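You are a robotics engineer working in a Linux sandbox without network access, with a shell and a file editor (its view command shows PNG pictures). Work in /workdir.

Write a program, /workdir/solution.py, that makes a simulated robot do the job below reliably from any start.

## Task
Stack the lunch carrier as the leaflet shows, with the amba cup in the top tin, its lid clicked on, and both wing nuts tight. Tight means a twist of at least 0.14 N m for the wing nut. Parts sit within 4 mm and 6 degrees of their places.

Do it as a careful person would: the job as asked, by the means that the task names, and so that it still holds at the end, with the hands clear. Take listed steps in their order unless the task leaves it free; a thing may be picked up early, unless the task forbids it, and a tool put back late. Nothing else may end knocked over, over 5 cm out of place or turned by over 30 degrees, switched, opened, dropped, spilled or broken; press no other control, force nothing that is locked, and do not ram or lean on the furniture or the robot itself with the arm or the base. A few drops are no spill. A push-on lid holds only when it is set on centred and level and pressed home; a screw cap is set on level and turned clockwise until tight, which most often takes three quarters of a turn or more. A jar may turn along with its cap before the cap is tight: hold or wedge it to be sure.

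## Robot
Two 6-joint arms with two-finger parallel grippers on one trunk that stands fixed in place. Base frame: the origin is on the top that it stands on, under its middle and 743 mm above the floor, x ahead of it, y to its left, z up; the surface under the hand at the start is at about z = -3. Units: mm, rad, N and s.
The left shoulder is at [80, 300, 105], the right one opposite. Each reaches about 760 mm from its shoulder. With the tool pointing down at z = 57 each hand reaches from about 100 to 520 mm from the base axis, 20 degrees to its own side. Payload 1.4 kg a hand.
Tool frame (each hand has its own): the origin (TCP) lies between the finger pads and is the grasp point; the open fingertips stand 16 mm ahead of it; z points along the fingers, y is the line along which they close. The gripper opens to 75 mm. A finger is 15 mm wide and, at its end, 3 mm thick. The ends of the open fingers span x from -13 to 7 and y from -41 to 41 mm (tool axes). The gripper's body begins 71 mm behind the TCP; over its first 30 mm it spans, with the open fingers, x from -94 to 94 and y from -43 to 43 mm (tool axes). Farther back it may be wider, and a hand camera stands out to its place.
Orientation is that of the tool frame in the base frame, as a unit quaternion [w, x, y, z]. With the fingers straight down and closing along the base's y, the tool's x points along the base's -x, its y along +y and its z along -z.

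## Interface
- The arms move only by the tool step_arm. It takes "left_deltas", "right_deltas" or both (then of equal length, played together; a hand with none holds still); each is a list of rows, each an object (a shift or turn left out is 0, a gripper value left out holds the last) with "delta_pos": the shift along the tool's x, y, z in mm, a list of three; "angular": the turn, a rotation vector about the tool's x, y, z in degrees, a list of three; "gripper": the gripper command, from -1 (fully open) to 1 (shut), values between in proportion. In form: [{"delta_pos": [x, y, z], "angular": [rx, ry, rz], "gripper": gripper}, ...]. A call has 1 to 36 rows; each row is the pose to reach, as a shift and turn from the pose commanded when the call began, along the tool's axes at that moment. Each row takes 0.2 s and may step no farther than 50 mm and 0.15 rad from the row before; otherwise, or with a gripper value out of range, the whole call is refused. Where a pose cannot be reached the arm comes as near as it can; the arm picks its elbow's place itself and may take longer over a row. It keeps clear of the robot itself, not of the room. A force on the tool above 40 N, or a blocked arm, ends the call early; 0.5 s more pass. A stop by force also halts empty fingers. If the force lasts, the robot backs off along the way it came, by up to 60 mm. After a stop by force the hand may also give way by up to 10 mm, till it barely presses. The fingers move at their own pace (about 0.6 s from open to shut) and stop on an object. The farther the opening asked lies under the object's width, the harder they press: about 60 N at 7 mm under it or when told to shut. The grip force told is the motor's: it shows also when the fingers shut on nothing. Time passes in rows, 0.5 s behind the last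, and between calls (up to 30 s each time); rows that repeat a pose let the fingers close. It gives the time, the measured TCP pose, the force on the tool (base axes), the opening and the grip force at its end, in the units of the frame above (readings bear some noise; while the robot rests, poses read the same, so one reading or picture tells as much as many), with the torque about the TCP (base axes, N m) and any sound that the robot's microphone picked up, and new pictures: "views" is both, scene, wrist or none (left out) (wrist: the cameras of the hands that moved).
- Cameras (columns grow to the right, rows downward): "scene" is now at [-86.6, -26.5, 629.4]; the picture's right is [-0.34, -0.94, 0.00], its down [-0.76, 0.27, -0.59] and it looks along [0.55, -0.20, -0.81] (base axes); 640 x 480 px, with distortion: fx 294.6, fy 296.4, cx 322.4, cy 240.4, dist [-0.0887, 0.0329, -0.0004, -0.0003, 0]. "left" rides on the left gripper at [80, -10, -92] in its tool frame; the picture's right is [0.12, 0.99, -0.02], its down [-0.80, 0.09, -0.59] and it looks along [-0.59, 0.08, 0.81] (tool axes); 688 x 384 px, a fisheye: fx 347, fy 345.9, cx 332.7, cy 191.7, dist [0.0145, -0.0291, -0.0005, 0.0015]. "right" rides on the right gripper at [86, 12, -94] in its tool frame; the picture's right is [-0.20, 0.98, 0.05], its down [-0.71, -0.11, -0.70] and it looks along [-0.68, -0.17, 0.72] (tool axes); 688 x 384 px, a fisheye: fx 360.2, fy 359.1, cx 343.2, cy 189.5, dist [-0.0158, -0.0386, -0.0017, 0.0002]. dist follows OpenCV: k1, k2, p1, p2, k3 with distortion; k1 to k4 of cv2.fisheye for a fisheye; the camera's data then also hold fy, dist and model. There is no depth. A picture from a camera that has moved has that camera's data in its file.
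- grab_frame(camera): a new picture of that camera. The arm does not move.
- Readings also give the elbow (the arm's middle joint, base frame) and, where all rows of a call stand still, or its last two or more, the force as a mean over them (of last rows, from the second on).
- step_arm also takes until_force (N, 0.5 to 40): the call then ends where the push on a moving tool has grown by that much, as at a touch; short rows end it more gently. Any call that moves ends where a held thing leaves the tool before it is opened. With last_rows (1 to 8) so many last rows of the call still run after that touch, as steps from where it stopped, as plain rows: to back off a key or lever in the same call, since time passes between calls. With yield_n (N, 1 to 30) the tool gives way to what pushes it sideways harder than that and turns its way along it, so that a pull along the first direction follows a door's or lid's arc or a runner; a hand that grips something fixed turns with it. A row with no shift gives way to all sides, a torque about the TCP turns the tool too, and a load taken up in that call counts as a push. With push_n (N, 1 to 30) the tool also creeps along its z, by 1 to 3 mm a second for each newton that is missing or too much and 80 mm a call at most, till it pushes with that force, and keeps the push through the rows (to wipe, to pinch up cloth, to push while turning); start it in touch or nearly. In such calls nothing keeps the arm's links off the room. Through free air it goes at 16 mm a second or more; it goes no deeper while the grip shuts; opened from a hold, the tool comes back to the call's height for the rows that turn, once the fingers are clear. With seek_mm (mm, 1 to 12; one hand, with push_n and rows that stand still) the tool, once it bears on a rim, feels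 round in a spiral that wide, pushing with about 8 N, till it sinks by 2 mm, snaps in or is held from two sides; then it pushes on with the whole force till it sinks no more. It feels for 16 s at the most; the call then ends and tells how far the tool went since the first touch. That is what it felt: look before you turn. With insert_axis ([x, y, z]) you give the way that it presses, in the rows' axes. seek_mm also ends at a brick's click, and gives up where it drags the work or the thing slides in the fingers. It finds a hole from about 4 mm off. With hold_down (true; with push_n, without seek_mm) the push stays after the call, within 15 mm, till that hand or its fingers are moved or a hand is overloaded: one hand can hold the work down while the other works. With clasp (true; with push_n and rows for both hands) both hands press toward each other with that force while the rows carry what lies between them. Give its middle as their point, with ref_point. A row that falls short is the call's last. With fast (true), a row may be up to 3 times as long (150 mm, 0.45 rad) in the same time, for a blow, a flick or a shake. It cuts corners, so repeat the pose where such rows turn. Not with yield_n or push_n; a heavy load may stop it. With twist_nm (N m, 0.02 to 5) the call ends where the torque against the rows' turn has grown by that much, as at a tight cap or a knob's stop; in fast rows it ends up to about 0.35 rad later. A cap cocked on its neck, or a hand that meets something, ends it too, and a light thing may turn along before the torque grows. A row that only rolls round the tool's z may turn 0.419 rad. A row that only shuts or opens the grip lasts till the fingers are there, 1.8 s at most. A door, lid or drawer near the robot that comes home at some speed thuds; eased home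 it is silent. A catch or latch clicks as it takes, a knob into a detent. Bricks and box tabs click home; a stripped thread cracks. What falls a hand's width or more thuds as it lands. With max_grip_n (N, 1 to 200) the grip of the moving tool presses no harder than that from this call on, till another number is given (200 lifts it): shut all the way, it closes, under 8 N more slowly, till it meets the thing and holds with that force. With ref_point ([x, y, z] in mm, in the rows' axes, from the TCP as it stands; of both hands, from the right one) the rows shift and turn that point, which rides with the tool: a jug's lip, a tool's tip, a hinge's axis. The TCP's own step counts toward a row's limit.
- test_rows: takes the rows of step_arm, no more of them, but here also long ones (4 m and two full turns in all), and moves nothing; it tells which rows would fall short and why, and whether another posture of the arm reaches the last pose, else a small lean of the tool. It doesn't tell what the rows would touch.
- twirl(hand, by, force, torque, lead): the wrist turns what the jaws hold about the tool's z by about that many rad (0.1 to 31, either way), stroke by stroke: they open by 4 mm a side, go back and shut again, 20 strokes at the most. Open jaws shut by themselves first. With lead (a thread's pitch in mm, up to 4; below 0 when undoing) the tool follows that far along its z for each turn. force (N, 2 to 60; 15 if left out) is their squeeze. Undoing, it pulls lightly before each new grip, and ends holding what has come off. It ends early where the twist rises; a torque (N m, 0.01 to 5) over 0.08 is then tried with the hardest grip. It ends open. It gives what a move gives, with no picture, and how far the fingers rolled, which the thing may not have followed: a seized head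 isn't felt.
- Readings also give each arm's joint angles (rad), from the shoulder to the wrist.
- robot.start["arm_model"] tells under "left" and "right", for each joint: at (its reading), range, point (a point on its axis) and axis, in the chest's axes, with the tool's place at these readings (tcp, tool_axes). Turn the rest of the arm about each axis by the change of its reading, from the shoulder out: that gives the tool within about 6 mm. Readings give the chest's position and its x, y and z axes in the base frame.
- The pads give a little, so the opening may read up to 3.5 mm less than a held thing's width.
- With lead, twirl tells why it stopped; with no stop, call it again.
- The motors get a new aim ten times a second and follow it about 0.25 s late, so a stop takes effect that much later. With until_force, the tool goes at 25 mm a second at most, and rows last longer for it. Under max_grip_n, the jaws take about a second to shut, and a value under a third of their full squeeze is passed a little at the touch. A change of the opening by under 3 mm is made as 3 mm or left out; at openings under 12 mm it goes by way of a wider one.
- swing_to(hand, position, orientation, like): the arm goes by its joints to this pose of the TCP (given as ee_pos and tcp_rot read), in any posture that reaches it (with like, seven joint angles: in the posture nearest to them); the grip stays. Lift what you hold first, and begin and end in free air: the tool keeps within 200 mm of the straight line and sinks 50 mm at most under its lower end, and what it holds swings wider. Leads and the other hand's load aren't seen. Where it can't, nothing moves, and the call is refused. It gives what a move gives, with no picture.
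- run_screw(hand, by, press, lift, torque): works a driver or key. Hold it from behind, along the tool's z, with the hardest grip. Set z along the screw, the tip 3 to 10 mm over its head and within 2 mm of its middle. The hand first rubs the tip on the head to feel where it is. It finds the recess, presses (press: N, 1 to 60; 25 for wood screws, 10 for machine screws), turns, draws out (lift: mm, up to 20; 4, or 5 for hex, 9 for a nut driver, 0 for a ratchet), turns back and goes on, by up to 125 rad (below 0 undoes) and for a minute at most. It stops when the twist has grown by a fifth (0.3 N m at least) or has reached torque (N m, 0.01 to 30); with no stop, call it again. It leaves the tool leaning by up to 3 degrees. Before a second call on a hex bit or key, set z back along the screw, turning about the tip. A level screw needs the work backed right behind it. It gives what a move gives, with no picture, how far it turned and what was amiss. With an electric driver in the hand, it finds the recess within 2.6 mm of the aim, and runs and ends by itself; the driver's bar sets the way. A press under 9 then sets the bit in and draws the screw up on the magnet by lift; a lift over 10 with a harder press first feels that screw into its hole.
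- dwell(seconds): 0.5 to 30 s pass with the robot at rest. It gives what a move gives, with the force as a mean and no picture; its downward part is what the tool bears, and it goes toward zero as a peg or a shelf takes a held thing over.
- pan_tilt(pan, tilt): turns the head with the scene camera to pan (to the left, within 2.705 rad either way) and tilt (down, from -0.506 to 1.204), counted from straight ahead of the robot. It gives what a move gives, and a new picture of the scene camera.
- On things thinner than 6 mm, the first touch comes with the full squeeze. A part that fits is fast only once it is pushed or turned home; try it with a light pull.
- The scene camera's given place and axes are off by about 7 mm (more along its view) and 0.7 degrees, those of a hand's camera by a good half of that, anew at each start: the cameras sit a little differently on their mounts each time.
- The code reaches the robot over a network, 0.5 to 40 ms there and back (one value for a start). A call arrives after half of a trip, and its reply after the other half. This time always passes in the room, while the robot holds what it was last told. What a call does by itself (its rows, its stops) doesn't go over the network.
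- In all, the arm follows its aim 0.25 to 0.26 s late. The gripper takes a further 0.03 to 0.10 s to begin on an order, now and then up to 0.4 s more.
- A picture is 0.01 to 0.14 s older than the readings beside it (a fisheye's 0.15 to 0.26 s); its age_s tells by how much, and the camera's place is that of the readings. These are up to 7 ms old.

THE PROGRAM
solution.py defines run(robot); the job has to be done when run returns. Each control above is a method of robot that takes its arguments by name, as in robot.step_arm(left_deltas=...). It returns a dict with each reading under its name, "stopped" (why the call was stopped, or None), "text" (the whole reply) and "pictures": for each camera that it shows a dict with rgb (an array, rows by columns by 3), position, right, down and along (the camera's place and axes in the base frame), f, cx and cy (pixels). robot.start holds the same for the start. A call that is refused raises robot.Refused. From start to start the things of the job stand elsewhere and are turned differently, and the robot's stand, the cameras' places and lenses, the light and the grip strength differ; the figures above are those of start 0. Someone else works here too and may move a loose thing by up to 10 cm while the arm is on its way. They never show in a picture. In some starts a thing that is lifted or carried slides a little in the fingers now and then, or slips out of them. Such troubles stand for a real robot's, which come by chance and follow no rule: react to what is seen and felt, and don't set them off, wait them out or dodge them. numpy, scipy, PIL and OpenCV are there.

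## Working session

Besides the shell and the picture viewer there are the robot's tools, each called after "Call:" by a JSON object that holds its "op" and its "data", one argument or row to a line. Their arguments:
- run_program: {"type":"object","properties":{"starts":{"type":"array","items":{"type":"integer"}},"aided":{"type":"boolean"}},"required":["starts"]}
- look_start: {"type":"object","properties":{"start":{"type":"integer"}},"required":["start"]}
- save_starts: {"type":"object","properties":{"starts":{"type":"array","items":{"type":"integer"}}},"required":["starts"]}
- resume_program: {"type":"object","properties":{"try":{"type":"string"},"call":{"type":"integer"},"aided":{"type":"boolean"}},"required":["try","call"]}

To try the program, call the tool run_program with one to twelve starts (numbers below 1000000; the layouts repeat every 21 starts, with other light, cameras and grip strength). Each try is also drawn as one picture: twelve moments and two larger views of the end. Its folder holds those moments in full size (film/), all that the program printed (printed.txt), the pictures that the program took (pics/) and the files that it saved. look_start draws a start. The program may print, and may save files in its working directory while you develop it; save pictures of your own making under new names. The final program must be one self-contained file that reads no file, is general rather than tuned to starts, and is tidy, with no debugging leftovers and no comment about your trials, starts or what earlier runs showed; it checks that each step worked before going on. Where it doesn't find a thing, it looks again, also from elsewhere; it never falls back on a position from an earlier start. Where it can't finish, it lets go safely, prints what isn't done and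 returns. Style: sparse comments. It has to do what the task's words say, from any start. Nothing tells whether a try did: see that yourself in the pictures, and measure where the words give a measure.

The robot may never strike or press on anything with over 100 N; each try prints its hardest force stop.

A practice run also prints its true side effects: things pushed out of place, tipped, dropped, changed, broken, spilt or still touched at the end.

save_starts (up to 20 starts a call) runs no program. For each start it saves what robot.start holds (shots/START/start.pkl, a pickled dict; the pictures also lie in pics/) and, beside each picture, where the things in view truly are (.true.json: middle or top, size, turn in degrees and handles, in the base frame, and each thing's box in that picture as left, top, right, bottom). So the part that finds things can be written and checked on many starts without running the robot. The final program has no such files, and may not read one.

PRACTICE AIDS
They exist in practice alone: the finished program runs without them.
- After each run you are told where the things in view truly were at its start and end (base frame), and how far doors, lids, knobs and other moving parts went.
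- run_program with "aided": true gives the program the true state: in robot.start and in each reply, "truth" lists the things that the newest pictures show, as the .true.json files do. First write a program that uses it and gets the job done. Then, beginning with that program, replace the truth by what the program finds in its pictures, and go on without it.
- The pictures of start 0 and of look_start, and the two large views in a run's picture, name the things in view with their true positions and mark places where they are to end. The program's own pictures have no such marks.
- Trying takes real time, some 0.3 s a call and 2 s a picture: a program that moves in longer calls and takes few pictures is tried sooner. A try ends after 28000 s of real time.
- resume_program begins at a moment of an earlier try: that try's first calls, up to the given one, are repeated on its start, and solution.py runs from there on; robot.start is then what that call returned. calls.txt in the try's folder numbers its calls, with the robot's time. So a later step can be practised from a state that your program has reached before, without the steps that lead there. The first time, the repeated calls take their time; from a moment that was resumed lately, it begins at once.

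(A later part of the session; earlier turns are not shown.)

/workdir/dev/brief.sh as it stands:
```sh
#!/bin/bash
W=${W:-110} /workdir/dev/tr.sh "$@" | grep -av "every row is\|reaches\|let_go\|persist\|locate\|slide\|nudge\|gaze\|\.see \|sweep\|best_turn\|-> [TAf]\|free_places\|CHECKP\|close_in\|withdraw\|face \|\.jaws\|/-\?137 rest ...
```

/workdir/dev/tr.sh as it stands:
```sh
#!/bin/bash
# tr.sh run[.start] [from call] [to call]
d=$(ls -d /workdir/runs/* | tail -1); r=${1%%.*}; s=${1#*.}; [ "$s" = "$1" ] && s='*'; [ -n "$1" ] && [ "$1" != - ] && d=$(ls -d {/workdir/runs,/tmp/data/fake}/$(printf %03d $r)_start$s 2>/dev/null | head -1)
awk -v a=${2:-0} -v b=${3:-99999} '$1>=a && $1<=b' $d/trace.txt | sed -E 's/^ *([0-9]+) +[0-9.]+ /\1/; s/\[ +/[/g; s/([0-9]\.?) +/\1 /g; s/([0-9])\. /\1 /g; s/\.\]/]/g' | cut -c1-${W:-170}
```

```bash
cd /workdir; cat src/8_handling.py
```

```text
# Finding, taking and setting down

def count_alike(tools, others, mm, rad):
    return sum((norm(tools[..., :3, 3] - other[:3, 3]) < mm) & ((tools * other)[..., :3, :3].sum((-1, -2)) > 3 - rad ** 2)
               for other in others)


def intrusion(hand, tools):
    """How far the wrist comes into the room that the other arm needs for watching."""
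    wrist = (tools @ pose(WRIST_IN_TOOL))[..., :2, 3]
    return np.maximum(300 - norm(wrist - arm_base(OTHER[hand])[:2]), 0)


class Handler:
    def __init__(self, robot):
        self.rig = Rig(robot)
        self.world, self.space = self.rig.world, self.rig.space
        self.failed, self.barred = [], {hand: [] for hand in SIDE}

    def sweep(self, pans=(-1.15, -0.4, 0.4, 1.15), tilt=0.95):
        """Look over the table with the head; tells how well each part was seen at best."""
        views = [self.rig.gaze(pan, tilt) for pan in pans]
        self.space.find_board()
        self.space.widen()
        return {name: max(view[name] for view in views) for name in PARTS}

    def survey(self):
        """Look over the table with the arms in three places, as they hide much of it; then seek what is missing."""
        rig = self.rig
        self.sweep()
        for hand in SIDE:
            rig.anchor(hand)
            rig.look(hand)
        for place in (lifted, parked):
            for hand in SIDE:
                with suppress(Trouble):
                    rig.travel(hand, place(hand))
                rig.look(hand)
            self.sweep()
        for name in PARTS:
            with suppress(Trouble):
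                if name not in self.world.parent:
                    self.search(name)
                elif name in SMALL:
                    self.confirm(name)

    def inspect(self, point, distance, elevation=(0.75, 1.45)):
        hand = nearer_hand(point)
        self.rig.park(OTHER[hand])
        self.rig.go_and_see(hand, point, distance, elevation)
        return self.rig.look(hand)

    def search(self, name):
        """Find a loose part anew: with the head, else with the hands from where it was last seen outward."""
        world = self.world
        last = world.pose(name)[:2, 3] if name in world.parent else np.array([300.0, 0.0])
        self.rig.park_both()
        world.forget(name)
        for pan, tilt in self.space.rng.uniform((-0.3, 0.7), (0.3, 1.1), (3, 2)):
            if self.sweep(np.linspace(-1.3, 1.3, 5) + pan, tilt)[name] > 1.5 and name not in SMALL:
                return
            if name in world.parent:
                break
        spots = np.mgrid[130:600:190, -700:701:200].reshape(2, -1).T
        spots = spots[self.space.distance(np.c_[spots, np.full(len(spots), 400)]) > 0]
        spots = [last, *spots[np.argsort(norm(spots - last))]]
        for _ in range(40):
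            if not spots:
                break
            guess = world.pose(name)[:2, 3] if name in world.parent else None
            with suppress(Trouble):
                if guess is None:
                    self.inspect(np.r_[spots.pop(0), world.table], 280)
                elif self.inspect(np.r_[guess, world.table], 200)[name] > 1.2:
                    return
            if guess is not None:
                world.forget(name)
        raise Trouble("the %s is nowhere to be seen" % name)

    def confirm(self, name):
        """Take a close look at a small loose part, and seek it if it is not there."""
        self.world.doubt(name, on_table(8, 0.4))
        with suppress(NoWay):
            if all(self.inspect(self.world.pose(name)[:3, 3], far)[name] < 1.2 for far in (200, 260)):
                self.search(name)

    def opening(self, name):
        return GRIPS[name].width * self.world.scale + GRIPS[name].spare

    def holds(self, name, hand):
        width = GRIPS[name].width * self.world.scale
        return (8 if name in NUTS else max(width - 6, 0.7)) < self.world.gap[hand] < width + 4

    def hidden(self, name, hand, place, tools):
        """Whether other things hide a small part at this place from the hand's camera."""
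        sights = np.linspace(apply(place, 9 * UP), (tools @ self.world.mount[hand])[..., :3, 3], 20)[1:]
        return name in SMALL and self.space.distance(sights, (name,), table=False).min(0) < 2

    def grip_scores(self, name, hand, place, rise=12, seated=False):
        """How good each grip is with the part at this place and up to so much higher; below zero where it will not do."""
        tools = place @ GRIPS[name].tools(self.world.scale, seated)
        away = ik(OTHER[hand], parked(OTHER[hand]))
        lifts = np.linspace(0, rise, int(rise / 50) + 2)
        room = np.min([joint_room(self.world.joints(hand, raised(lift) @ tools)) for lift in lifts], 0)
        score = np.where(room > 0.07, BEST_GRIP + 30 * np.minimum(room - 0.3, 0) - GRIPS[name].cost[:, None], -1e3)
        for lift in (*lifts, rise + 35):
            ok = score > 0
            clear = self.space.fits(hand, raised(lift) @ tools[ok], 0.03, gap=self.opening(name), moved={name: place}, other=away)
            score[ok] += np.clip(clear - 8, -12, 0) / (3 if lift else 1.5) - 1e3 * (clear < 0) * (lift <= rise)
        tools = tools[score > 0]
        score[score > 0] -= intrusion(hand, tools) / 25 if seated else 6 * self.hidden(name, hand, place, tools @ raised(-15))
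        return score

    def rise(self, name):
        """How far the part has to rise to come free."""
        return 12 + (self.world.parent[name] != "table" and (SEATS[name].entry - SEATS[name].z) * self.world.scale + 8)

    def take_scores(self, name, hand):
        place = self.world.pose(name)
        tools = place @ GRIPS[name].tools(self.world.scale)
        return (self.grip_scores(name, hand, place, self.rise(name))
                - 3 * count_alike(tools, self.failed, 25, 0.4) - 1e3 * count_alike(tools, self.barred[hand], 12, 0.2))

    def at_hand(self, name, least=0):
        return any(self.take_scores(name, hand).max() > least for hand in SIDE)

    def close_in(self, hand, target, cameras):
        rig, world = self.rig, self.world
        if norm((target() - world.pose(hand))[:3, 3]) > 35:
            raise Trouble("things lie otherwise than expected")
        rig.slide(hand, target(), 5, learn=True)
        for _ in range(4):
            rig.look(*cameras)
            step = step_between(world.pose(hand) @ raised(12), target() @ raised(12))
            if norm(step[:3]) < 1.8:
                break
            rig.nudge(hand, step, apply(world.pose(hand), 12 * UP), spread(1, 0.03))

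    def approach(self, name, hand, tool):
        """From where to come to a grip: along the fingers, which keeps the part in view, or else more from above."""
        ways = np.linspace(-tool[:3, 2], UP, 4)
        ways = np.vstack([ways, ways[1] + ring(0.5, 0, 9)[1:]])
        path = pose(np.multiply.outer((15, 30, 45), ways)) @ tool
        clear = np.minimum(self.space.fits(hand, path, 0.03, gap=self.opening(name)).min(0), 8)
        hidden = self.hidden(name, hand, self.world.pose(name), path[-1])
        return ways[(clear - 3 * norm(ways - ways[0]) - 6 * hidden).argmax()]

    def pick(self, name, hand, grip):
        rig, world = self.rig, self.world
        planned, rise, loose = world.pose(name) @ grip, self.rise(name), world.parent[name] == "table"

        def target():
            tools = world.pose(name) @ GRIPS[name].turns @ grip
            return tools[norm(step_between(planned, tools)[:, 3:]).argmin()]

        rig.park(OTHER[hand])
        if not rig.reaches(hand, planned):
            self.barred[hand].append(planned)
            raise Barred("the arm would meet the robot")
        self.failed.append(planned)
        way = self.approach(name, hand, planned)
        rig.travel(hand, pose(45 * way) @ planned, self.opening(name))
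        world.doubt(name, on_table(4, 0.05))
        for height in (22, 10, 0):
            if name == "frame":
                rig.face(target()[:3, 3])
            seen, change = rig.look(hand)[name], step_between(planned, target())
            if seen < 0.6 and height == 22 and not self.hidden(name, hand, world.pose(name), world.pose(hand)):
                raise (Lost if loose else Trouble)("the %s is not to be seen" % name)
            if norm(change[:3]) > 25 or norm(change[3:]) > 0.35:
                raise Trouble("the %s lies otherwise than expected" % name)
            if height:
                rig.slide(hand, pose(height * way) @ target())
        self.close_in(hand, target, (hand,))
        rig.jaws(hand, 0, max_grip_n=GRIPS[name].force)
        if not self.holds(name, hand):
            rig.jaws(hand, self.opening(name))
            world.doubt(name, on_table(8, 0.3))
            raise Trouble("the fingers missed the %s" % name)
        world.attach(name, hand, spread(3, 0.06))
        rig.look(hand)
        self.failed.pop()
        rig.withdraw(hand, UP, max(rise, 40))
        self.look_at_load(name, hand)
        self.check_hold(name, hand)

    def look_at_load(self, name, hand):
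        """See how the part lies in the fingers now. The frame may slide along its rod, which only the head can see."""
        self.world.doubt(name, spread(1.2, 0.035))
        if name == "frame":
            self.world.doubt_height(name, 25)
            self.rig.face(self.world.pose(name)[:3, 3])
        self.rig.look(hand)

    def check_hold(self, name, hand):
        if not self.holds(name, hand):
            raise Trouble("the %s slipped" % name)

    def best_turn(self, name, hand, place, turns, lifts):
        """The turn of the held part at which the arm has most room at this place."""
        tools = place @ turns @ self.world.relative(hand, name)
        room = np.min([joint_room(self.world.joints(hand, raised(lift) @ tools)) for lift in lifts], 0)
        away = ik(OTHER[hand], parked(OTHER[hand]))
        low, high = (self.space.fits(hand, raised(lift) @ tools, 0.03, gap=self.opening(name), cargo=False, other=away)
                     for lift in (0, lifts[-1]))
        score = np.minimum(low, 12) + np.minimum(high, 30) / 3 + 40 * np.minimum(room, 0.3) - 1e3 * (room < 0.03)
        if score.max() < -3:
            raise Trouble("no room to set the %s down" % name)
        return turns[(score - intrusion(hand, tools) / 25 - 1e3 * (score < -3)).argmax()]

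    def bring(self, name, hand, place, **options):
        return self.rig.slide(hand, place @ self.world.relative(hand, name), **options)

    def release(self, name, hand, parent):
        rig, world = self.rig, self.world
        world.attach(name, parent, spread(2, 0.03))
        rig.follow(hand, world.q[hand][None])
        rig.jaws(hand, self.opening(name) - 4)

    def lower(self, name, hand, place):
        """Bring the held part down on the table; tells whether it got there."""
        rig, world = self.rig, self.world
        place = place @ self.best_turn(name, hand, place, GRIPS[name].turns, (0, 25))
        rig.travel(hand, raised(25) @ place @ world.relative(hand, name))
        for height in (10, -2):
            self.look_at_load(name, hand)
            try:
                self.bring(name, hand, raised(height) @ place, mm=max(height, 4))
            except NoWay:
                rig.withdraw(hand, -UP, 13)
        self.look_at_load(name, hand)
        return apply(world.pose(name), PARTS[name].shell)[:, 2].min() < world.table + 10 or not self.holds(name, hand)

    def leave(self, name, hand):
        self.release(name, hand, "table")
        self.world.settle(name, 4, 0.1)
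        self.rig.withdraw(hand, -self.world.pose(hand)[:3, 2] if name == "frame" else UP)
        self.rig.look(hand)

    def free_places(self, name, centre, count):
        """Resting poses with room round them, at random but mostly near the centre."""
        world, space, part = self.world, self.space, PARTS[name]
        spots = centre + space.rng.normal(size=(5000, 2)) * np.linspace(4, 17, 5000)[:, None] ** 2
        bases = np.min([norm(spots - arm_base(hand)[:2]) for hand in SIDE], 0)
        spots = spots[((spots > (140, space.bench[0])) & (spots < (520, space.bench[1]))).all(-1) & (bases > 200)]
        yaws = space.rng.uniform(-np.pi, np.pi, len(spots))
        places = pose(np.c_[spots, np.full(len(spots), world.table)], rot(2, yaws))
        footprint = np.unique(apply(part.rest, part.shell * world.scale) * (1, 1, 0), axis=0)
        for height in (8, EAR_Z):
            outline = apply(raised(height) @ places, footprint)
            places = places[space.distance(outline, (name,), table=False).min(-1) > 30]
        return places[:count] @ part.rest

    def shift(self, name, places, worth):
        """Carry the part to the best of the places that a hand can bring it to."""
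        take = {hand: self.take_scores(name, hand) for hand in SIDE}
        best = 0.0, None
        for i in np.argsort(worth)[::-1]:
            if worth[i] + 2 * BEST_GRIP < best[0]:
                break
            for hand in (hand for hand in SIDE if take[hand].max() > 0):
                scores = take[hand] + self.grip_scores(name, hand, places[i]).max(-1)[:, None] + worth[i]
                if scores.max() > best[0]:
                    best = scores.max(), (hand, np.unravel_index(scores.argmax(), scores.shape), places[i])
        if not best[1]:
            raise Lost("there is no way to move the %s" % name)
        hand, grip, place = best[1]
        self.pick(name, hand, GRIPS[name].tools(self.world.scale)[grip])
        if not self.lower(name, hand, place):
            self.rig.withdraw(hand, UP)
            raise Trouble("the %s does not come down on the table" % name)
        self.leave(name, hand)

    def drag(self, name):
        """Draw a low part that no grip reaches into the open, with shut fingertips behind it."""
        rig, world = self.rig, self.world
        hand, behind = nearer_hand(world.pose(name)[:3, 3]), 18 if name in NUTS else 36

        def spot():
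            return apply(world.pose(name), 8 * UP) * (1, 1, 0) + (world.table + 4) * UP

        out = (spot() - arm_base(hand)) * (1, 1, 0)
        pulls = np.vstack([ring(length, 0, 17)[1:] for length in (90, 55, 30)])
        gain = np.array([self.grip_scores(name, hand, pose(pull) @ world.pose(name)).max() for pull in pulls])
        if norm(out) > 620:
            gain = np.where(pulls @ out < -0.9 * norm(out) * norm(pulls), np.maximum(gain, 1) + 30 * (name == "cap"), gain)
        useful = np.nonzero((gain > 0) & (np.abs(spot() + pulls)[:, 1] < max(abs(spot()[1]) + 1, 450)))[0].repeat(1000)
        pulls, gain = pulls[useful], gain[useful]
        swerve, lean, roll = self.space.rng.uniform((-1, 0.1, -1.6), (1, 1.15, 1.6), (len(pulls), 3)).T
        swerve *= 0.3 if norm(out) > 560 else 2
        tips = pose(-behind * pulls / norm(pulls)[:, None], aim(bearing(out) + swerve, lean, roll)) @ raised(-16)
        score = gain + norm(pulls) / 15 + 4 * np.cos(2 * roll) ** 2
        for count, step in enumerate((0 * UP, pulls, pulls * 0.55, pulls * 0.1, 25 * UP)):
            ok = score > 0
            clear = self.space.fits(hand, (pose(spot() + step) @ tips)[ok], 0.06, gap=0, skip=(name,), table=not count)
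            score[ok] = (score[ok] + np.minimum(clear, 20) / 3) * (clear > 2 * bool(count))
        if not score.any():
            raise Lost("the %s is out of reach" % name)
        tip, pull = tips[score.argmax()], pulls[score.argmax()]

        def target(above):
            return pose(spot() + above * UP) @ tip

        rig.park(OTHER[hand])
        rig.jaws(hand, 0, max_grip_n=20)
        rig.travel(hand, target(25))
        world.doubt(name, on_table(4, 0.05))
        if rig.look(hand)[name] < 0.6:
            raise Lost("the %s is not to be seen" % name)
        self.close_in(hand, partial(target, 12), (hand,))
        start = target(-7)
        rig.slide(hand, start, 4)
        rig.slide(hand, pose(pull) @ start, 6, start=start)
        world.lay(name, world.pose(name)[:3, 3] + 0.9 * pull, bearing(world.pose(name)[:3, 0]), 25, 1)
        rig.withdraw(hand, UP)
        self.confirm(name)

    def stage(self, name, later):
        """Move the part to where a hand can take it in a way that suits its seat."""
        if name in SMALL + ("cup",) and not self.at_hand(name):
            return self.drag(name)
        here = self.world.pose(name)[:2, 3]
        places = self.free_places(name, (300, here[1] / 2), 2000)
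        places = places[norm(places[:, :2, 3] - SWEET_SPOT) > 190][:80]
        worth = [max((self.grip_scores(name, hand, place).max(-1) + later[hand]).max() for hand in SIDE)
                 for place in places]
        spots = places[:, :2, 3]
        self.shift(name, places, np.maximum(worth, 15 - norm(spots - (300, 0)) / 40) - norm(spots - here) / 150)

    def take(self, name, later):
        """Pick the part up, given each hand's scores at the seat for the ways of holding it. Tells the hand."""
        fair = max(scores.max() for scores in later.values()) - 5 - len(self.failed)
        later = {hand: np.where(scores > fair, scores, -1e3) for hand, scores in later.items()}
        for _ in range(6):
            scores = np.array([self.take_scores(name, hand) + later[hand][:, None] for hand in SIDE])
            if scores.max() > 0:
                side, way, spin = np.unravel_index(scores.argmax(), scores.shape)
                hand = list(SIDE)[side]
                self.pick(name, hand, GRIPS[name].tools(self.world.scale)[way, spin])
                return hand
            self.stage(name, later)
        raise Trouble("no grip suits the %s" % name)

    def put_aside(self, name, hand):
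        """Set a held part on the table, as near as there is room."""
        world = self.world
        places = self.free_places(name, world.pose(name)[:2, 3], 300)
        tools = places @ world.relative(hand, name)
        fits = [self.space.fits(hand, raised(lift) @ tools, gap=self.opening(name), cargo=False) for lift in (2, 25)]
        if np.min(fits, 0).max() < 0:
            raise Trouble("no room to put the %s aside" % name)
        self.lower(name, hand, places[np.argmax(np.min(fits, 0) >= 0)])
        self.leave(name, hand)
```

```bash
cd /workdir; cat src/9_job.py
```

```text
# The job

def awkwardness(site):
    """Under 4 where both hands can build the carrier and turn its nuts."""
    off = (site[..., :2, 3] - SWEET_SPOT) / (35, 50)
    return (off ** 2).sum(-1) + (wrap(bearing(site[..., :3, 0]) - np.pi / 2, np.pi) / 0.3) ** 2


class Job(Handler):
    TIGHT = 0.25
    STROKE_GAP = 44

    def __init__(self, robot):
        super().__init__(robot)
        self.twists, self.steadying = {name: [] for name in NUTS}, None

    def upright(self, name):
        place = self.world.pose(name)
        return pose(place[:3, 3], rot(2, bearing(place[:3, 0])))

    def seat(self, name):
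        return pose(np.array([SEATS[name].x, 0, SEATS[name].z]) * self.world.scale)

    def goal(self, name, above=0.0):
        return raised(above) @ self.upright(SEATS[name].base) @ self.seat(name)

    def entry(self, name):
        return (SEATS[name].entry - SEATS[name].z) * self.world.scale

    def hover(self, name):
        return self.entry(name) + (50 if name in ("cup", "lid") else 20)

    def seat_scores(self, name):
        return {hand: self.grip_scores(name, hand, self.goal(name), self.hover(name), True).max(-1) for hand in SIDE}

    def site_gap(self, name, sites):
        """From the part to the frame standing at these sites, as seen from above."""
        points = apply(inv(sites) @ self.world.pose(name), PARTS[name].shell * self.world.scale)
        return PARTS["frame"].distance(points * (1, 1, 0)).min(-1)

    def crowding(self, site):
        """What lies on this site, or so near that no hand could take it from beside the growing stack."""
        world, names = self.world, []
        with world.supposing():
            world.lay("frame", site[:3, 3], bearing(site[:3, 0]), 1, 0.01)
            for name in ("block", *SEATS):
                if name in world.parent:
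                    gap = self.site_gap(name, site)
                    if gap < (40 if name in NUTS else 10) or gap < 150 and name in SEATS and not self.at_hand(name, 18):
                        names.append(name)
                if name in SEATS:
                    world.put(name, SEATS[name].base, self.seat(name), spread(1, 0.01))
        return names

    def place_frame(self):
        """Have the frame stand between the arms, a rod toward each; make room there if need be."""
        world = self.world
        x, y, yaw = np.mgrid[270:381:22, -80:81:20, 1.12:2.1:0.225].reshape(3, -1)
        for _ in range(8):
            sites = pose(np.c_[x, y, np.full(len(x), world.table)], rot(2, yaw))
            gaps = {name: self.site_gap(name, sites) for name in world.parent if name != "frame"}
            loose = [name for name in SEATS if name in gaps and self.at_hand(name, 18)]
            costs = awkwardness(sites) + sum(np.interp(gap, (19, 20, 80), (10, 1.5, 0)) * (1 if name in loose else 20)
                                             for name, gap in gaps.items())
            here, best = self.upright("frame"), costs.argmin()
            stays = awkwardness(here) < 4 and "block" not in self.crowding(here)
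            in_the_way = self.crowding(here) if stays else [name for name in gaps if gaps[name][best] < 20]
            in_the_way = [name for name in in_the_way if name in loose]
            if in_the_way:
                self.fetch_away(in_the_way[0])
            elif stays:
                return
            else:
                sites, costs = (table[np.min(list(gaps.values()), 0) >= 20] for table in (sites, costs))
                stops = self.free_places("frame", (SWEET_SPOT + here[:2, 3]) / 2, 150)
                self.shift("frame", np.vstack([sites, stops]), np.r_[200 - 2 * costs, 100 - awkwardness(stops)])
                if self.rig.face(world.pose("frame")[:3, 3])["frame"] < 1:
                    raise Trouble("the frame is not to be seen")
        raise Trouble("the frame finds no place")

    def fetch_away(self, name):
        self.persist(name, partial(self.stage, name, dict.fromkeys(SIDE, 0)))

    def guides(self, name):
        """The points of a part that have to meet the frame's."""
        if name in TINS + ("handle",):
            z = EAR_Z - EAR_HALF if name in TINS else 0
            return np.array([(ROD_X, 0, z), (-ROD_X, 0, z)]) * self.world.scale
        return np.zeros((1, 3))

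    def offsets(self, name, place):
        guides = self.guides(name)
        return min((apply(self.world.pose(name), guides) - apply(place, ends) for ends in (guides, guides[::-1])),
                   key=np.linalg.norm)

    def sits(self, name):
        off = self.offsets(name, self.goal(name))
        level = self.world.pose(name)[2, 2] > np.cos(0.1)
        return level and norm(off[:, :2]).max() < 4 * len(off) and abs(off[:, 2].mean()) < 3.5

    def watch(self, hand, point, tools, elevation, sights=()):
        """Bring the other hand's camera to bear on the point while this hand passes through the tool poses."""
        helper, world = OTHER[hand], self.world
        postures = world.joints(hand, tools)
        postures = np.vstack([postures[joint_room(postures) > -0.1], world.q[hand]])
        sights = [point - (tools[0] @ world.mount[hand])[:3, 3], *sights]
        with suppress(NoWay):
            self.rig.go_and_see(helper, point, 150, elevation, sights, postures)

    def study(self, name, hand, target, anew=False):
        """Look at the held part over its guides from two sides with the other hand, and leave that hand watching."""
        rig, world, entry, helper = self.rig, self.world, self.entry(name), OTHER[hand]
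        low, high = (0.15, 0.55), (0.8, 1.2)
        sights = [target(0)[:3, 1]] * (len(self.guides(name)) - 1)
        world.doubt("frame", on_table(3, 0.03))
        world.doubt(name, spread(2, 0.04))
        for count, elevation in enumerate([high] if name in ("cup", "cap") else [low] * 4 if name in NUTS else [high, low]):
            tools = np.array([target(z) for z in (entry + 4, self.hover(name), entry / 2, 0)]) @ world.relative(hand, name)
            point = min(apply(target(entry + 9), self.guides(name)), key=lambda guide: norm(guide - arm_base(helper)))
            if anew or count and name in NUTS:
                sights.append(point - world.camera(helper)[:3, 3])
            self.watch(hand, point, tools, elevation, sights)
            if rig.look(helper)[name] > 0.8 and count:
                break
        rig.look(hand)
        self.check_hold(name, hand)

    def align(self, name, hand, target):
        """Look and nudge until the held part's guides stand over their places; target gives the part's pose."""
        rig, world = self.rig, self.world
        centre = pose(self.guides(name).mean(0))
        tolerance = spread((0.5, 0.5, 1.5), (0.03, 0.03, 0.008 if len(self.guides(name)) > 1 else 0.2))
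        for within in (*np.arange(0.8, 1.4, 0.05), 2, 3, 4):
            world.doubt(name, spread(0.15, 0.003))
            rig.look(hand, OTHER[hand])
            self.check_hold(name, hand)
            off = self.offsets(name, target())
            if norm(off[:, :2]).max() < within and np.abs(off[:, 2]).max() < within + 1.5:
                return
            rig.nudge(hand, step_between(world.pose(name) @ centre, target() @ centre),
                      (world.pose(name) @ centre)[:3, 3], tolerance)
        raise Trouble("the %s does not come over its place" % name)

    def present(self, name, hand):
        """Hold the part just over its guides, in view of both hands. Gives its pose at any height over the seat."""
        rig, world = self.rig, self.world
        entry, start = self.entry(name), self.hover(name)
        spin = self.best_turn(name, hand, self.goal(name), GRIPS[name].seat_turns, (0, entry / 2, start))

        def target(above):
            return self.goal(name, above) @ spin

        for _ in range(3):
            rig.travel(hand, target(start) @ world.relative(hand, name))
            world.doubt("frame", on_table(3, 0.03))
            world.doubt(name, spread(2, 0.04))
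            rig.look("scene", hand)
            self.check_hold(name, hand)
            if norm(self.offsets(name, target(start))).max() < 25:
                break
        self.study(name, hand, target)
        self.bring(name, hand, target(entry + 8), mm=6, learn=True)
        return target

    def entered(self, name, hand, target, depth):
        self.world.doubt("frame", spread((0.5, 0.5, 0.1), 0.004))
        self.world.doubt(name, spread(0.5, 0.02))
        self.rig.look(hand, OTHER[hand])
        off = self.offsets(name, target(self.entry(name)))
        return off[:, 2].max() < -depth and norm(off[:, :2]).max() < 2 + 2 * len(off)

    def feel_round(self, name, hand, place, radius):
        """Circle and twist a little while bearing lightly on the guides."""
        time = np.arange(33)
        size = np.interp(time, (0, 4, 28, 32), (0.5, 1.5, radius, 0))
        twist = 0.015 * (len(self.guides(name)) - 1) * size * np.sin(0.8 * time)
        places = pose(rot(2, 0.52 * time)[..., 0] * size[:, None]) @ place @ spun(twist)
        self.rig.follow(hand, self.world.joints(hand, places @ self.world.relative(hand, name)))

    def engage(self, name, hand, target, attempt):
        """Try once to start the held part on its guides; tells whether it went on."""
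        entry = self.entry(name)
        inside = max(entry - 7, -2) - min(attempt, 2)
        depth = 0 if name == "lid" else 1.5 if name in NUTS and attempt > 1 else 2.5
        entered = partial(self.entered, name, hand, target, depth)
        self.align(name, hand, partial(target, entry + 4))
        self.bring(name, hand, target(inside), mm=3)
        if not entered():
            self.feel_round(name, hand, target(inside), 2.8 + 1.5 * (attempt % 2))
        if name in NUTS and entered():
            self.study(name, hand, target)
        return entered()

    def insert(self, name, hand):
        rig, world = self.rig, self.world
        target, entry = self.present(name, hand), self.entry(name)
        for attempt in range(7):
            if self.engage(name, hand, target, attempt):
                break
            self.bring(name, hand, target(entry + 8), mm=5)
            if attempt % 2:
                self.study(name, hand, target, anew=True)
        else:
            raise Trouble("the %s does not go on" % name)
        for height in [*np.arange(entry - 25, 8, -25), 4, -2]:
            if height < entry - 9:
                self.bring(name, hand, target(height), mm=6)
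                world.doubt("frame", spread((1, 1, 0.1), (0.005, 0.005, 0.02)))
                world.doubt(name, spread(0.5, 0.02))
                rig.look(hand, OTHER[hand])
        self.release(name, hand, SEATS[name].base)
        world.settle("frame", 2, 0.02)
        if name in NUTS:
            world.thread(name)
        rig.withdraw(hand, UP)
        rig.look(hand, OTHER[hand])
        if rig.heard("thud"):
            raise Trouble("the %s fell" % name)

    def stack(self, name):
        world = self.world
        if world.parent[name] != SEATS[name].base or not self.sits(name):
            if name == "cap":
                self.clear_cap()
            hand = self.take(name, self.seat_scores(name))
            self.rig.face(self.goal(name)[:3, 3])
            self.rig.sounds = ""
            self.insert(name, hand)
        if not self.sits(name):
            raise Trouble("the %s does not sit in its place" % name)

    def clear_cap(self):
        """Take away a nut that lies on the cap, or in the way to it."""
        world = self.world
        for nut in (nut for nut in NUTS if world.parent.get(nut) == "table"):
            if world.on_cap(apply(world.pose(nut), 8 * UP)) or world.gap_between(nut, "cap") < 60 and not self.at_hand("cap"):
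                self.fetch_away(nut)

    def press_cap(self):
        """Press the middle of the cap with the fingertips, harder and harder until it snaps on."""
        rig, world = self.rig, self.world
        headings, leans = np.arange(24) * np.pi / 12, np.arange(0, 0.8, 0.08)[:, None]
        tips = pose(9.4 * world.scale * UP, aim(headings, leans)) @ pose((-4, 0, -16))
        place = world.pose("cap")[:3, 3]
        hand = min(SIDE, key=lambda hand: norm(world.pose(hand)[:3, 3] - place))
        clear = np.min([self.space.fits(hand, pose(place + lift * UP) @ tips, 0.15, gap=14, skip=("cap", "cup"))
                        for lift in (0, 25)], 0)
        tip = tips[np.unravel_index((np.minimum(clear, 10) - 20 * leans).argmax(), clear.shape)]

        def target(above):
            return pose(world.pose("cap")[:3, 3] + above * UP) @ tip

        rig.jaws(hand, 14)
        rig.travel(hand, target(25), margin=8)
        rig.look(hand, OTHER[hand])
        self.close_in(hand, partial(target, 5), (hand, OTHER[hand]))
        rig.slide(hand, target(-2), 3)
        for force in (8, 14, 20, 26, 32):
            snapped = rig.heard("snap", "click")
            rig.push(hand, -force * UP)
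            if snapped:
                break
        rig.follow(hand, world.q[hand][None])
        rig.withdraw(hand, UP)
        world.doubt("cap", spread(2, 0.05))
        rig.look(hand, OTHER[hand])

    def close_cup(self):
        self.stack("cap")
        self.press_cap()
        if not self.rig.heard("snap", "click"):
            raise Trouble("the cap has not clicked on")

    def strokes(self, name, hand):
        """Grips on a nut by lean and by heading in steps of five degrees, and how far each can be turned."""
        headings, leans = -np.arange(72) * np.pi / 36, np.arange(0.4, 0.9, 0.08)[:, None]
        grips = pose(13 * self.world.scale * UP, aim(headings, leans)) @ raised(-9)
        tools = self.upright(name) @ grips
        clear = self.space.fits(hand, tools, 0.07, gap=self.STROKE_GAP, skip=(name,)) > 1
        clear &= joint_room(self.world.joints(hand, raised(16) @ tools)) > 0.02
        return grips, np.cumprod([np.roll(clear, -i, 1) for i in range(25)], 0)[1:].sum(0) * np.pi / 36

    def steady(self, name):
        """Hold the carrier by an ear across from the nut, so that it cannot turn along. Tells the free hand."""
        rig, world = self.rig, self.world
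        rig.park_both()
        hand = nearer_hand((world.pose("frame") - world.pose(name))[:3, 3])
        grips = spun(np.pi * (SEATS[name].x < 0)) @ EAR_GRIP.tools(world.scale)[:, 0]
        gap = EAR_GRIP.width + EAR_GRIP.spare
        clear = np.min([self.space.fits(hand, self.upright("frame") @ grips @ raised(-back), gap=gap) for back in (0, 45)], 0)
        grip = grips[(np.minimum(clear, 3) - EAR_GRIP.cost - self.space.rng.random(len(grips))).argmax()]

        def target(back):
            return self.upright("frame") @ grip @ raised(-back)

        rig.travel(hand, target(45), gap)
        self.watch(hand, target(-10)[:3, 3], np.array([target(0)]), (0.3, 0.9))
        for back in (22, 10):
            world.doubt("frame", on_table(2, 0.03))
            rig.look(*SIDE)
            rig.slide(hand, target(back))
        self.close_in(hand, partial(target, 0), SIDE)
        self.steadying = hand
        if not 2 < rig.jaws(hand, 0, max_grip_n=EAR_GRIP.force) < EAR_GRIP.width + 5:
            raise Trouble("the fingers missed the carrier's ear")
        world.doubt("frame", on_table(2, 0.03))
        rig.look(*SIDE)
        rig.go_and_see(OTHER[hand], apply(world.pose(name), 10 * UP), 160, (0.4, 0.8))
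        world.doubt(name, spread((0, 0, 1), (0, 0, 0.3)))
        rig.look(OTHER[hand])
        return OTHER[hand]

    def let_go(self):
        hand, self.steadying = self.steadying, None
        if hand:
            self.rig.jaws(hand, EAR_GRIP.width + EAR_GRIP.spare)
            self.rig.withdraw(hand, -self.world.pose(hand)[:3, 2])
            self.world.settle("frame", 3, 0.04)

    def wind(self, name, hand, axis, angle):
        """Turn the gripped nut clockwise, in steps that shorten as the twist grows. Tells whether it came tight."""
        rig, world, twists = self.rig, self.world, self.twists[name]
        start, done, high = inv(axis) @ world.pose(hand), 0.0, 0
        while done < angle - 0.02 or high:
            limit = self.TIGHT + np.clip(np.median([0.09, *twists]), 0.06, 0.14)
            step = np.clip((limit - max([0, *twists[-2:]])) / 0.6, 0.06, 0.45)
            step = min(step, max(angle - done, 0.04))
            tools = axis @ spun(-np.linspace(done, done + step, int(step / 0.1) + 2)[1:]) @ start
            twists.append(rig.follow(hand, world.joints(hand, tools), rest=3)[hand + "_moment"][2])
            done, high = done + step, (high + 1) * (twists[-1] > limit)
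            if high == 2:
                return True
        return False

    def stroke(self, name, hand):
        """Grip the nut across its wings or its hub and turn it on. Tells whether it came tight."""
        rig, world = self.rig, self.world
        grips, sweeps = (table[:, ::18] for table in self.strokes(name, hand))
        best = np.unravel_index((sweeps - 0.02 * np.arange(len(sweeps))[:, None]).argmax(), sweeps.shape)
        if sweeps[best] < 0.15:
            raise Trouble("no room to turn the %s" % name)
        start = raised(16) @ self.upright(name) @ grips[best]
        rig.travel(hand, start, self.STROKE_GAP, margin=5 if norm((start - world.pose(hand))[:3, 3]) < 25 else 15)
        rig.look(hand)
        self.close_in(hand, lambda: self.upright(name) @ grips[best], (hand,))
        axis = self.upright(name)
        try:
            if rig.jaws(hand, 0, max_grip_n=200) < 7:
                world.doubt(name, spread((0, 0, 1), (0, 0, 0.5)))
                raise Trouble("the fingers missed the %s" % name)
            world.attach(name, hand, spread(1.5, 0.1))
            return self.wind(name, hand, axis, sweeps[best])
        finally:
            world.thread(name)
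            rig.follow(hand, world.q[hand][None])
            rig.jaws(hand, self.STROKE_GAP)
            rig.withdraw(hand, UP, 16)
            world.doubt("frame", spread((2, 2, 0.3), (0.008, 0.008, 0.03)))
            rig.look(*SIDE)

    def tighten(self, name):
        """Run the nut down until two fresh grips in a row find it tight, on the handle."""
        if self.world.parent[name] != "frame":
            self.twists[name] = []
            self.stack(name)
        hand, tight = self.steady(name), 0
        for _ in range(45):
            tight = (tight + 1) * self.stroke(name, hand)
            if tight >= 2 and self.world.relative(name, "handle")[2, 3] < 7.5 + tight / 2:
                return self.let_go()
        raise Trouble("the %s does not come tight" % name)

    def recover(self):
        """After trouble: find out what became of a held part, and clear the hands."""
        rig, world = self.rig, self.world
        self.let_go()
        for hand in SIDE:
            name = world.held(hand)
            off = norm((world.pose(name) - self.goal(name))[:2, 3]) if name in SEATS else np.inf
            if name and self.holds(name, hand):
                if off < 40:
                    rig.withdraw(hand, UP, (self.goal(name, self.entry(name) + 20) - world.pose(name))[2, 3])
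                rig.park(OTHER[hand])
                self.put_aside(name, hand)
            elif name:
                if off < 8:
                    world.put(name, SEATS[name].base, self.seat(name), spread(3, (0.05, 0.05, 0.5)))
                else:
                    world.settle(name, 30, 0.5)
                rig.jaws(hand, self.opening(name) - 4)
                rig.withdraw(hand, -world.pose(hand)[:3, 2] if name == "frame" else UP)
        rig.park_both()
        self.sweep()

    def locate(self, name, trouble):
        """Make sure where the part is, before a step and after trouble with it."""
        world = self.world
        if name in world.parent and world.parent[name] != "table":
            if not trouble or self.twists.get(name):
                return
            world.doubt(name, spread(2, 0.05))
            if any(self.inspect(self.goal(name, 15)[:3, 3], far, (0.6, 1.1))[name] > 0.8 for far in (160, 220)):
                return
        elif name in world.parent and not isinstance(trouble, Lost):
            self.rig.face(world.pose(name)[:3, 3])
            if name in SMALL:
                self.confirm(name)
            return
        self.search(name)

    def persist(self, name, action):
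        """Do a step, starting it over from a fresh look where it goes wrong."""
        trouble, self.failed = None, []
        for _ in range(8):
            try:
                if trouble:
                    self.recover()
                self.locate(name, trouble)
                for _ in range(20):
                    with suppress(Barred):
                        return action()
                return action()
            except Trouble as error:
                trouble = error
        raise trouble

    def steps(self):
        yield "standing the frame within reach", "frame", self.place_frame
        for name in SEATS:
            yield "fitting the " + name, name, self.close_cup if name == "cap" else partial(self.stack, name)
            if name in NUTS:
                yield "tightening the " + name, name, partial(self.tighten, name)


def run(robot):
    job = Job(robot)
    steps = list(job.steps())
    try:
        job.survey()
        while steps:
            job.persist(*steps[0][1:])
            steps.pop(0)
    except Trouble as trouble:
        print("Stopped: %s. Not done: %s." % (trouble, ", ".join(step[0] for step in steps)))
    with suppress(Trouble):
        job.recover()
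```

```bash
cd /workdir/dev; W=200 ./tr.sh 36.193 0 31 | grep -a "JUMP" | tr '\n' ';' | cut -c1-1500; echo; ./brief.sh 36.193 64 82 | cut -c1-900; echo; W=200 ./tr.sh 36.193 64 82 | grep -a "see " | cut -c1-200
```

```text
1...JUMP blue [160.4 -22.4];1...JUMP cream [406.3 -22.8];1...JUMP cup [78.1 -176.5];1...JUMP cap [278.6 -129.9];1...JUMP nut [328 -291.3];1...JUMP second nut [248.5 -250.8];1...JUMP block [449.2 -222 ];2...JUMP frame [240.4 216.5];2...JUMP red [523.1 339.6];2...JUMP handle [329.7 506.4];6.JUMP lid [415.2 709.6];18.JUMP green [513 346.8];26...JUMP second nut [257.9 -239.1];28...JUMP nut [333.7 -279.3];

64 JUMP second nut [260.9 -119.4];64 DONE standing the frame within reach [([325.0, 82.0, 98.0], -96.0, 0)] [([325.0, 82.0, 98.0], -96.0, 0)];65 stack red;65 take red;65 pick red left T[34 -41 49]/-134;67 travel left T[479 310 79]/176 24.9;76  -> 3.6;79  -> left;80 JUMP second nut [254.8 -242.7];80 insert red left;80 present red left;80 travel left T[279 53 245]/133;

64....see scene frame:1.4 red:1.7 green:0.7 blue:3.6 cream:0.8 cup:1.5 handl:3.3 secon:2.0 block:0.4 | frame[-2.2 -0.3 -1 -0.8]
65....see scene frame:1.4 red:1.4 green:0.7 blue:3.2 cream:2.6 handl:2.4 block:0.5 | frame[-2.2 -0.3 -1 -0.8] red[-150.2 -187.1 -1.4 69.2]
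69....see left red:2.6 green:0.6 | frame[-2.2 -0.1 -0.8 -0.8] red[-148.7 -188.7 -1.2 68.1]
71....see left red:2.6 green:0.7 | frame[-2.3 -0.1 -0.7 -0.8] red[-148.7 -188.8 -1 67.8]
73....see left red:2.6 green:0.8 | frame[-2.4 -0.1 -0.7 -0.8] red[-148.9 -189.2 -1.1 67.3]
75.....see left red:2.6 green:0.9 | frame[-2.4 -0.1 -0.9 -0.8] red[-149 -189.3 -1.3 66.7]
77....see left red:2.6 green:1.0 | frame[-2.3 -0.1 -0.9 -0.8] red[-148 -191.2 -2.3 63 ]
79....see left red:2.6 green:0.8 | frame[-2.3 -0.1 -0.9 -0.8] red[-150.1 -190.6 36.5 62.2]
80....see scene frame:5.1 red:1.6 blue:4.2 cream:3.5 cup:1.5 cap:1.4 handl:0.4 nut:2.6 secon:2.3 block:1.0 | frame[-1.5 -0.3 -0.9 -1.2] red[-150 -189.9 36.5 62.4]
82....see scene frame:4.2 red:1.2 blue:4.1 cream:3.7 cup:1.6 cap:1.5 handl:3.2 nut:2.7 secon:2.1 block:1.0 | frame[-0.3 -0.1 -0.9 -2.1] red[-348.8 -446.7 206.4 18.9]
```

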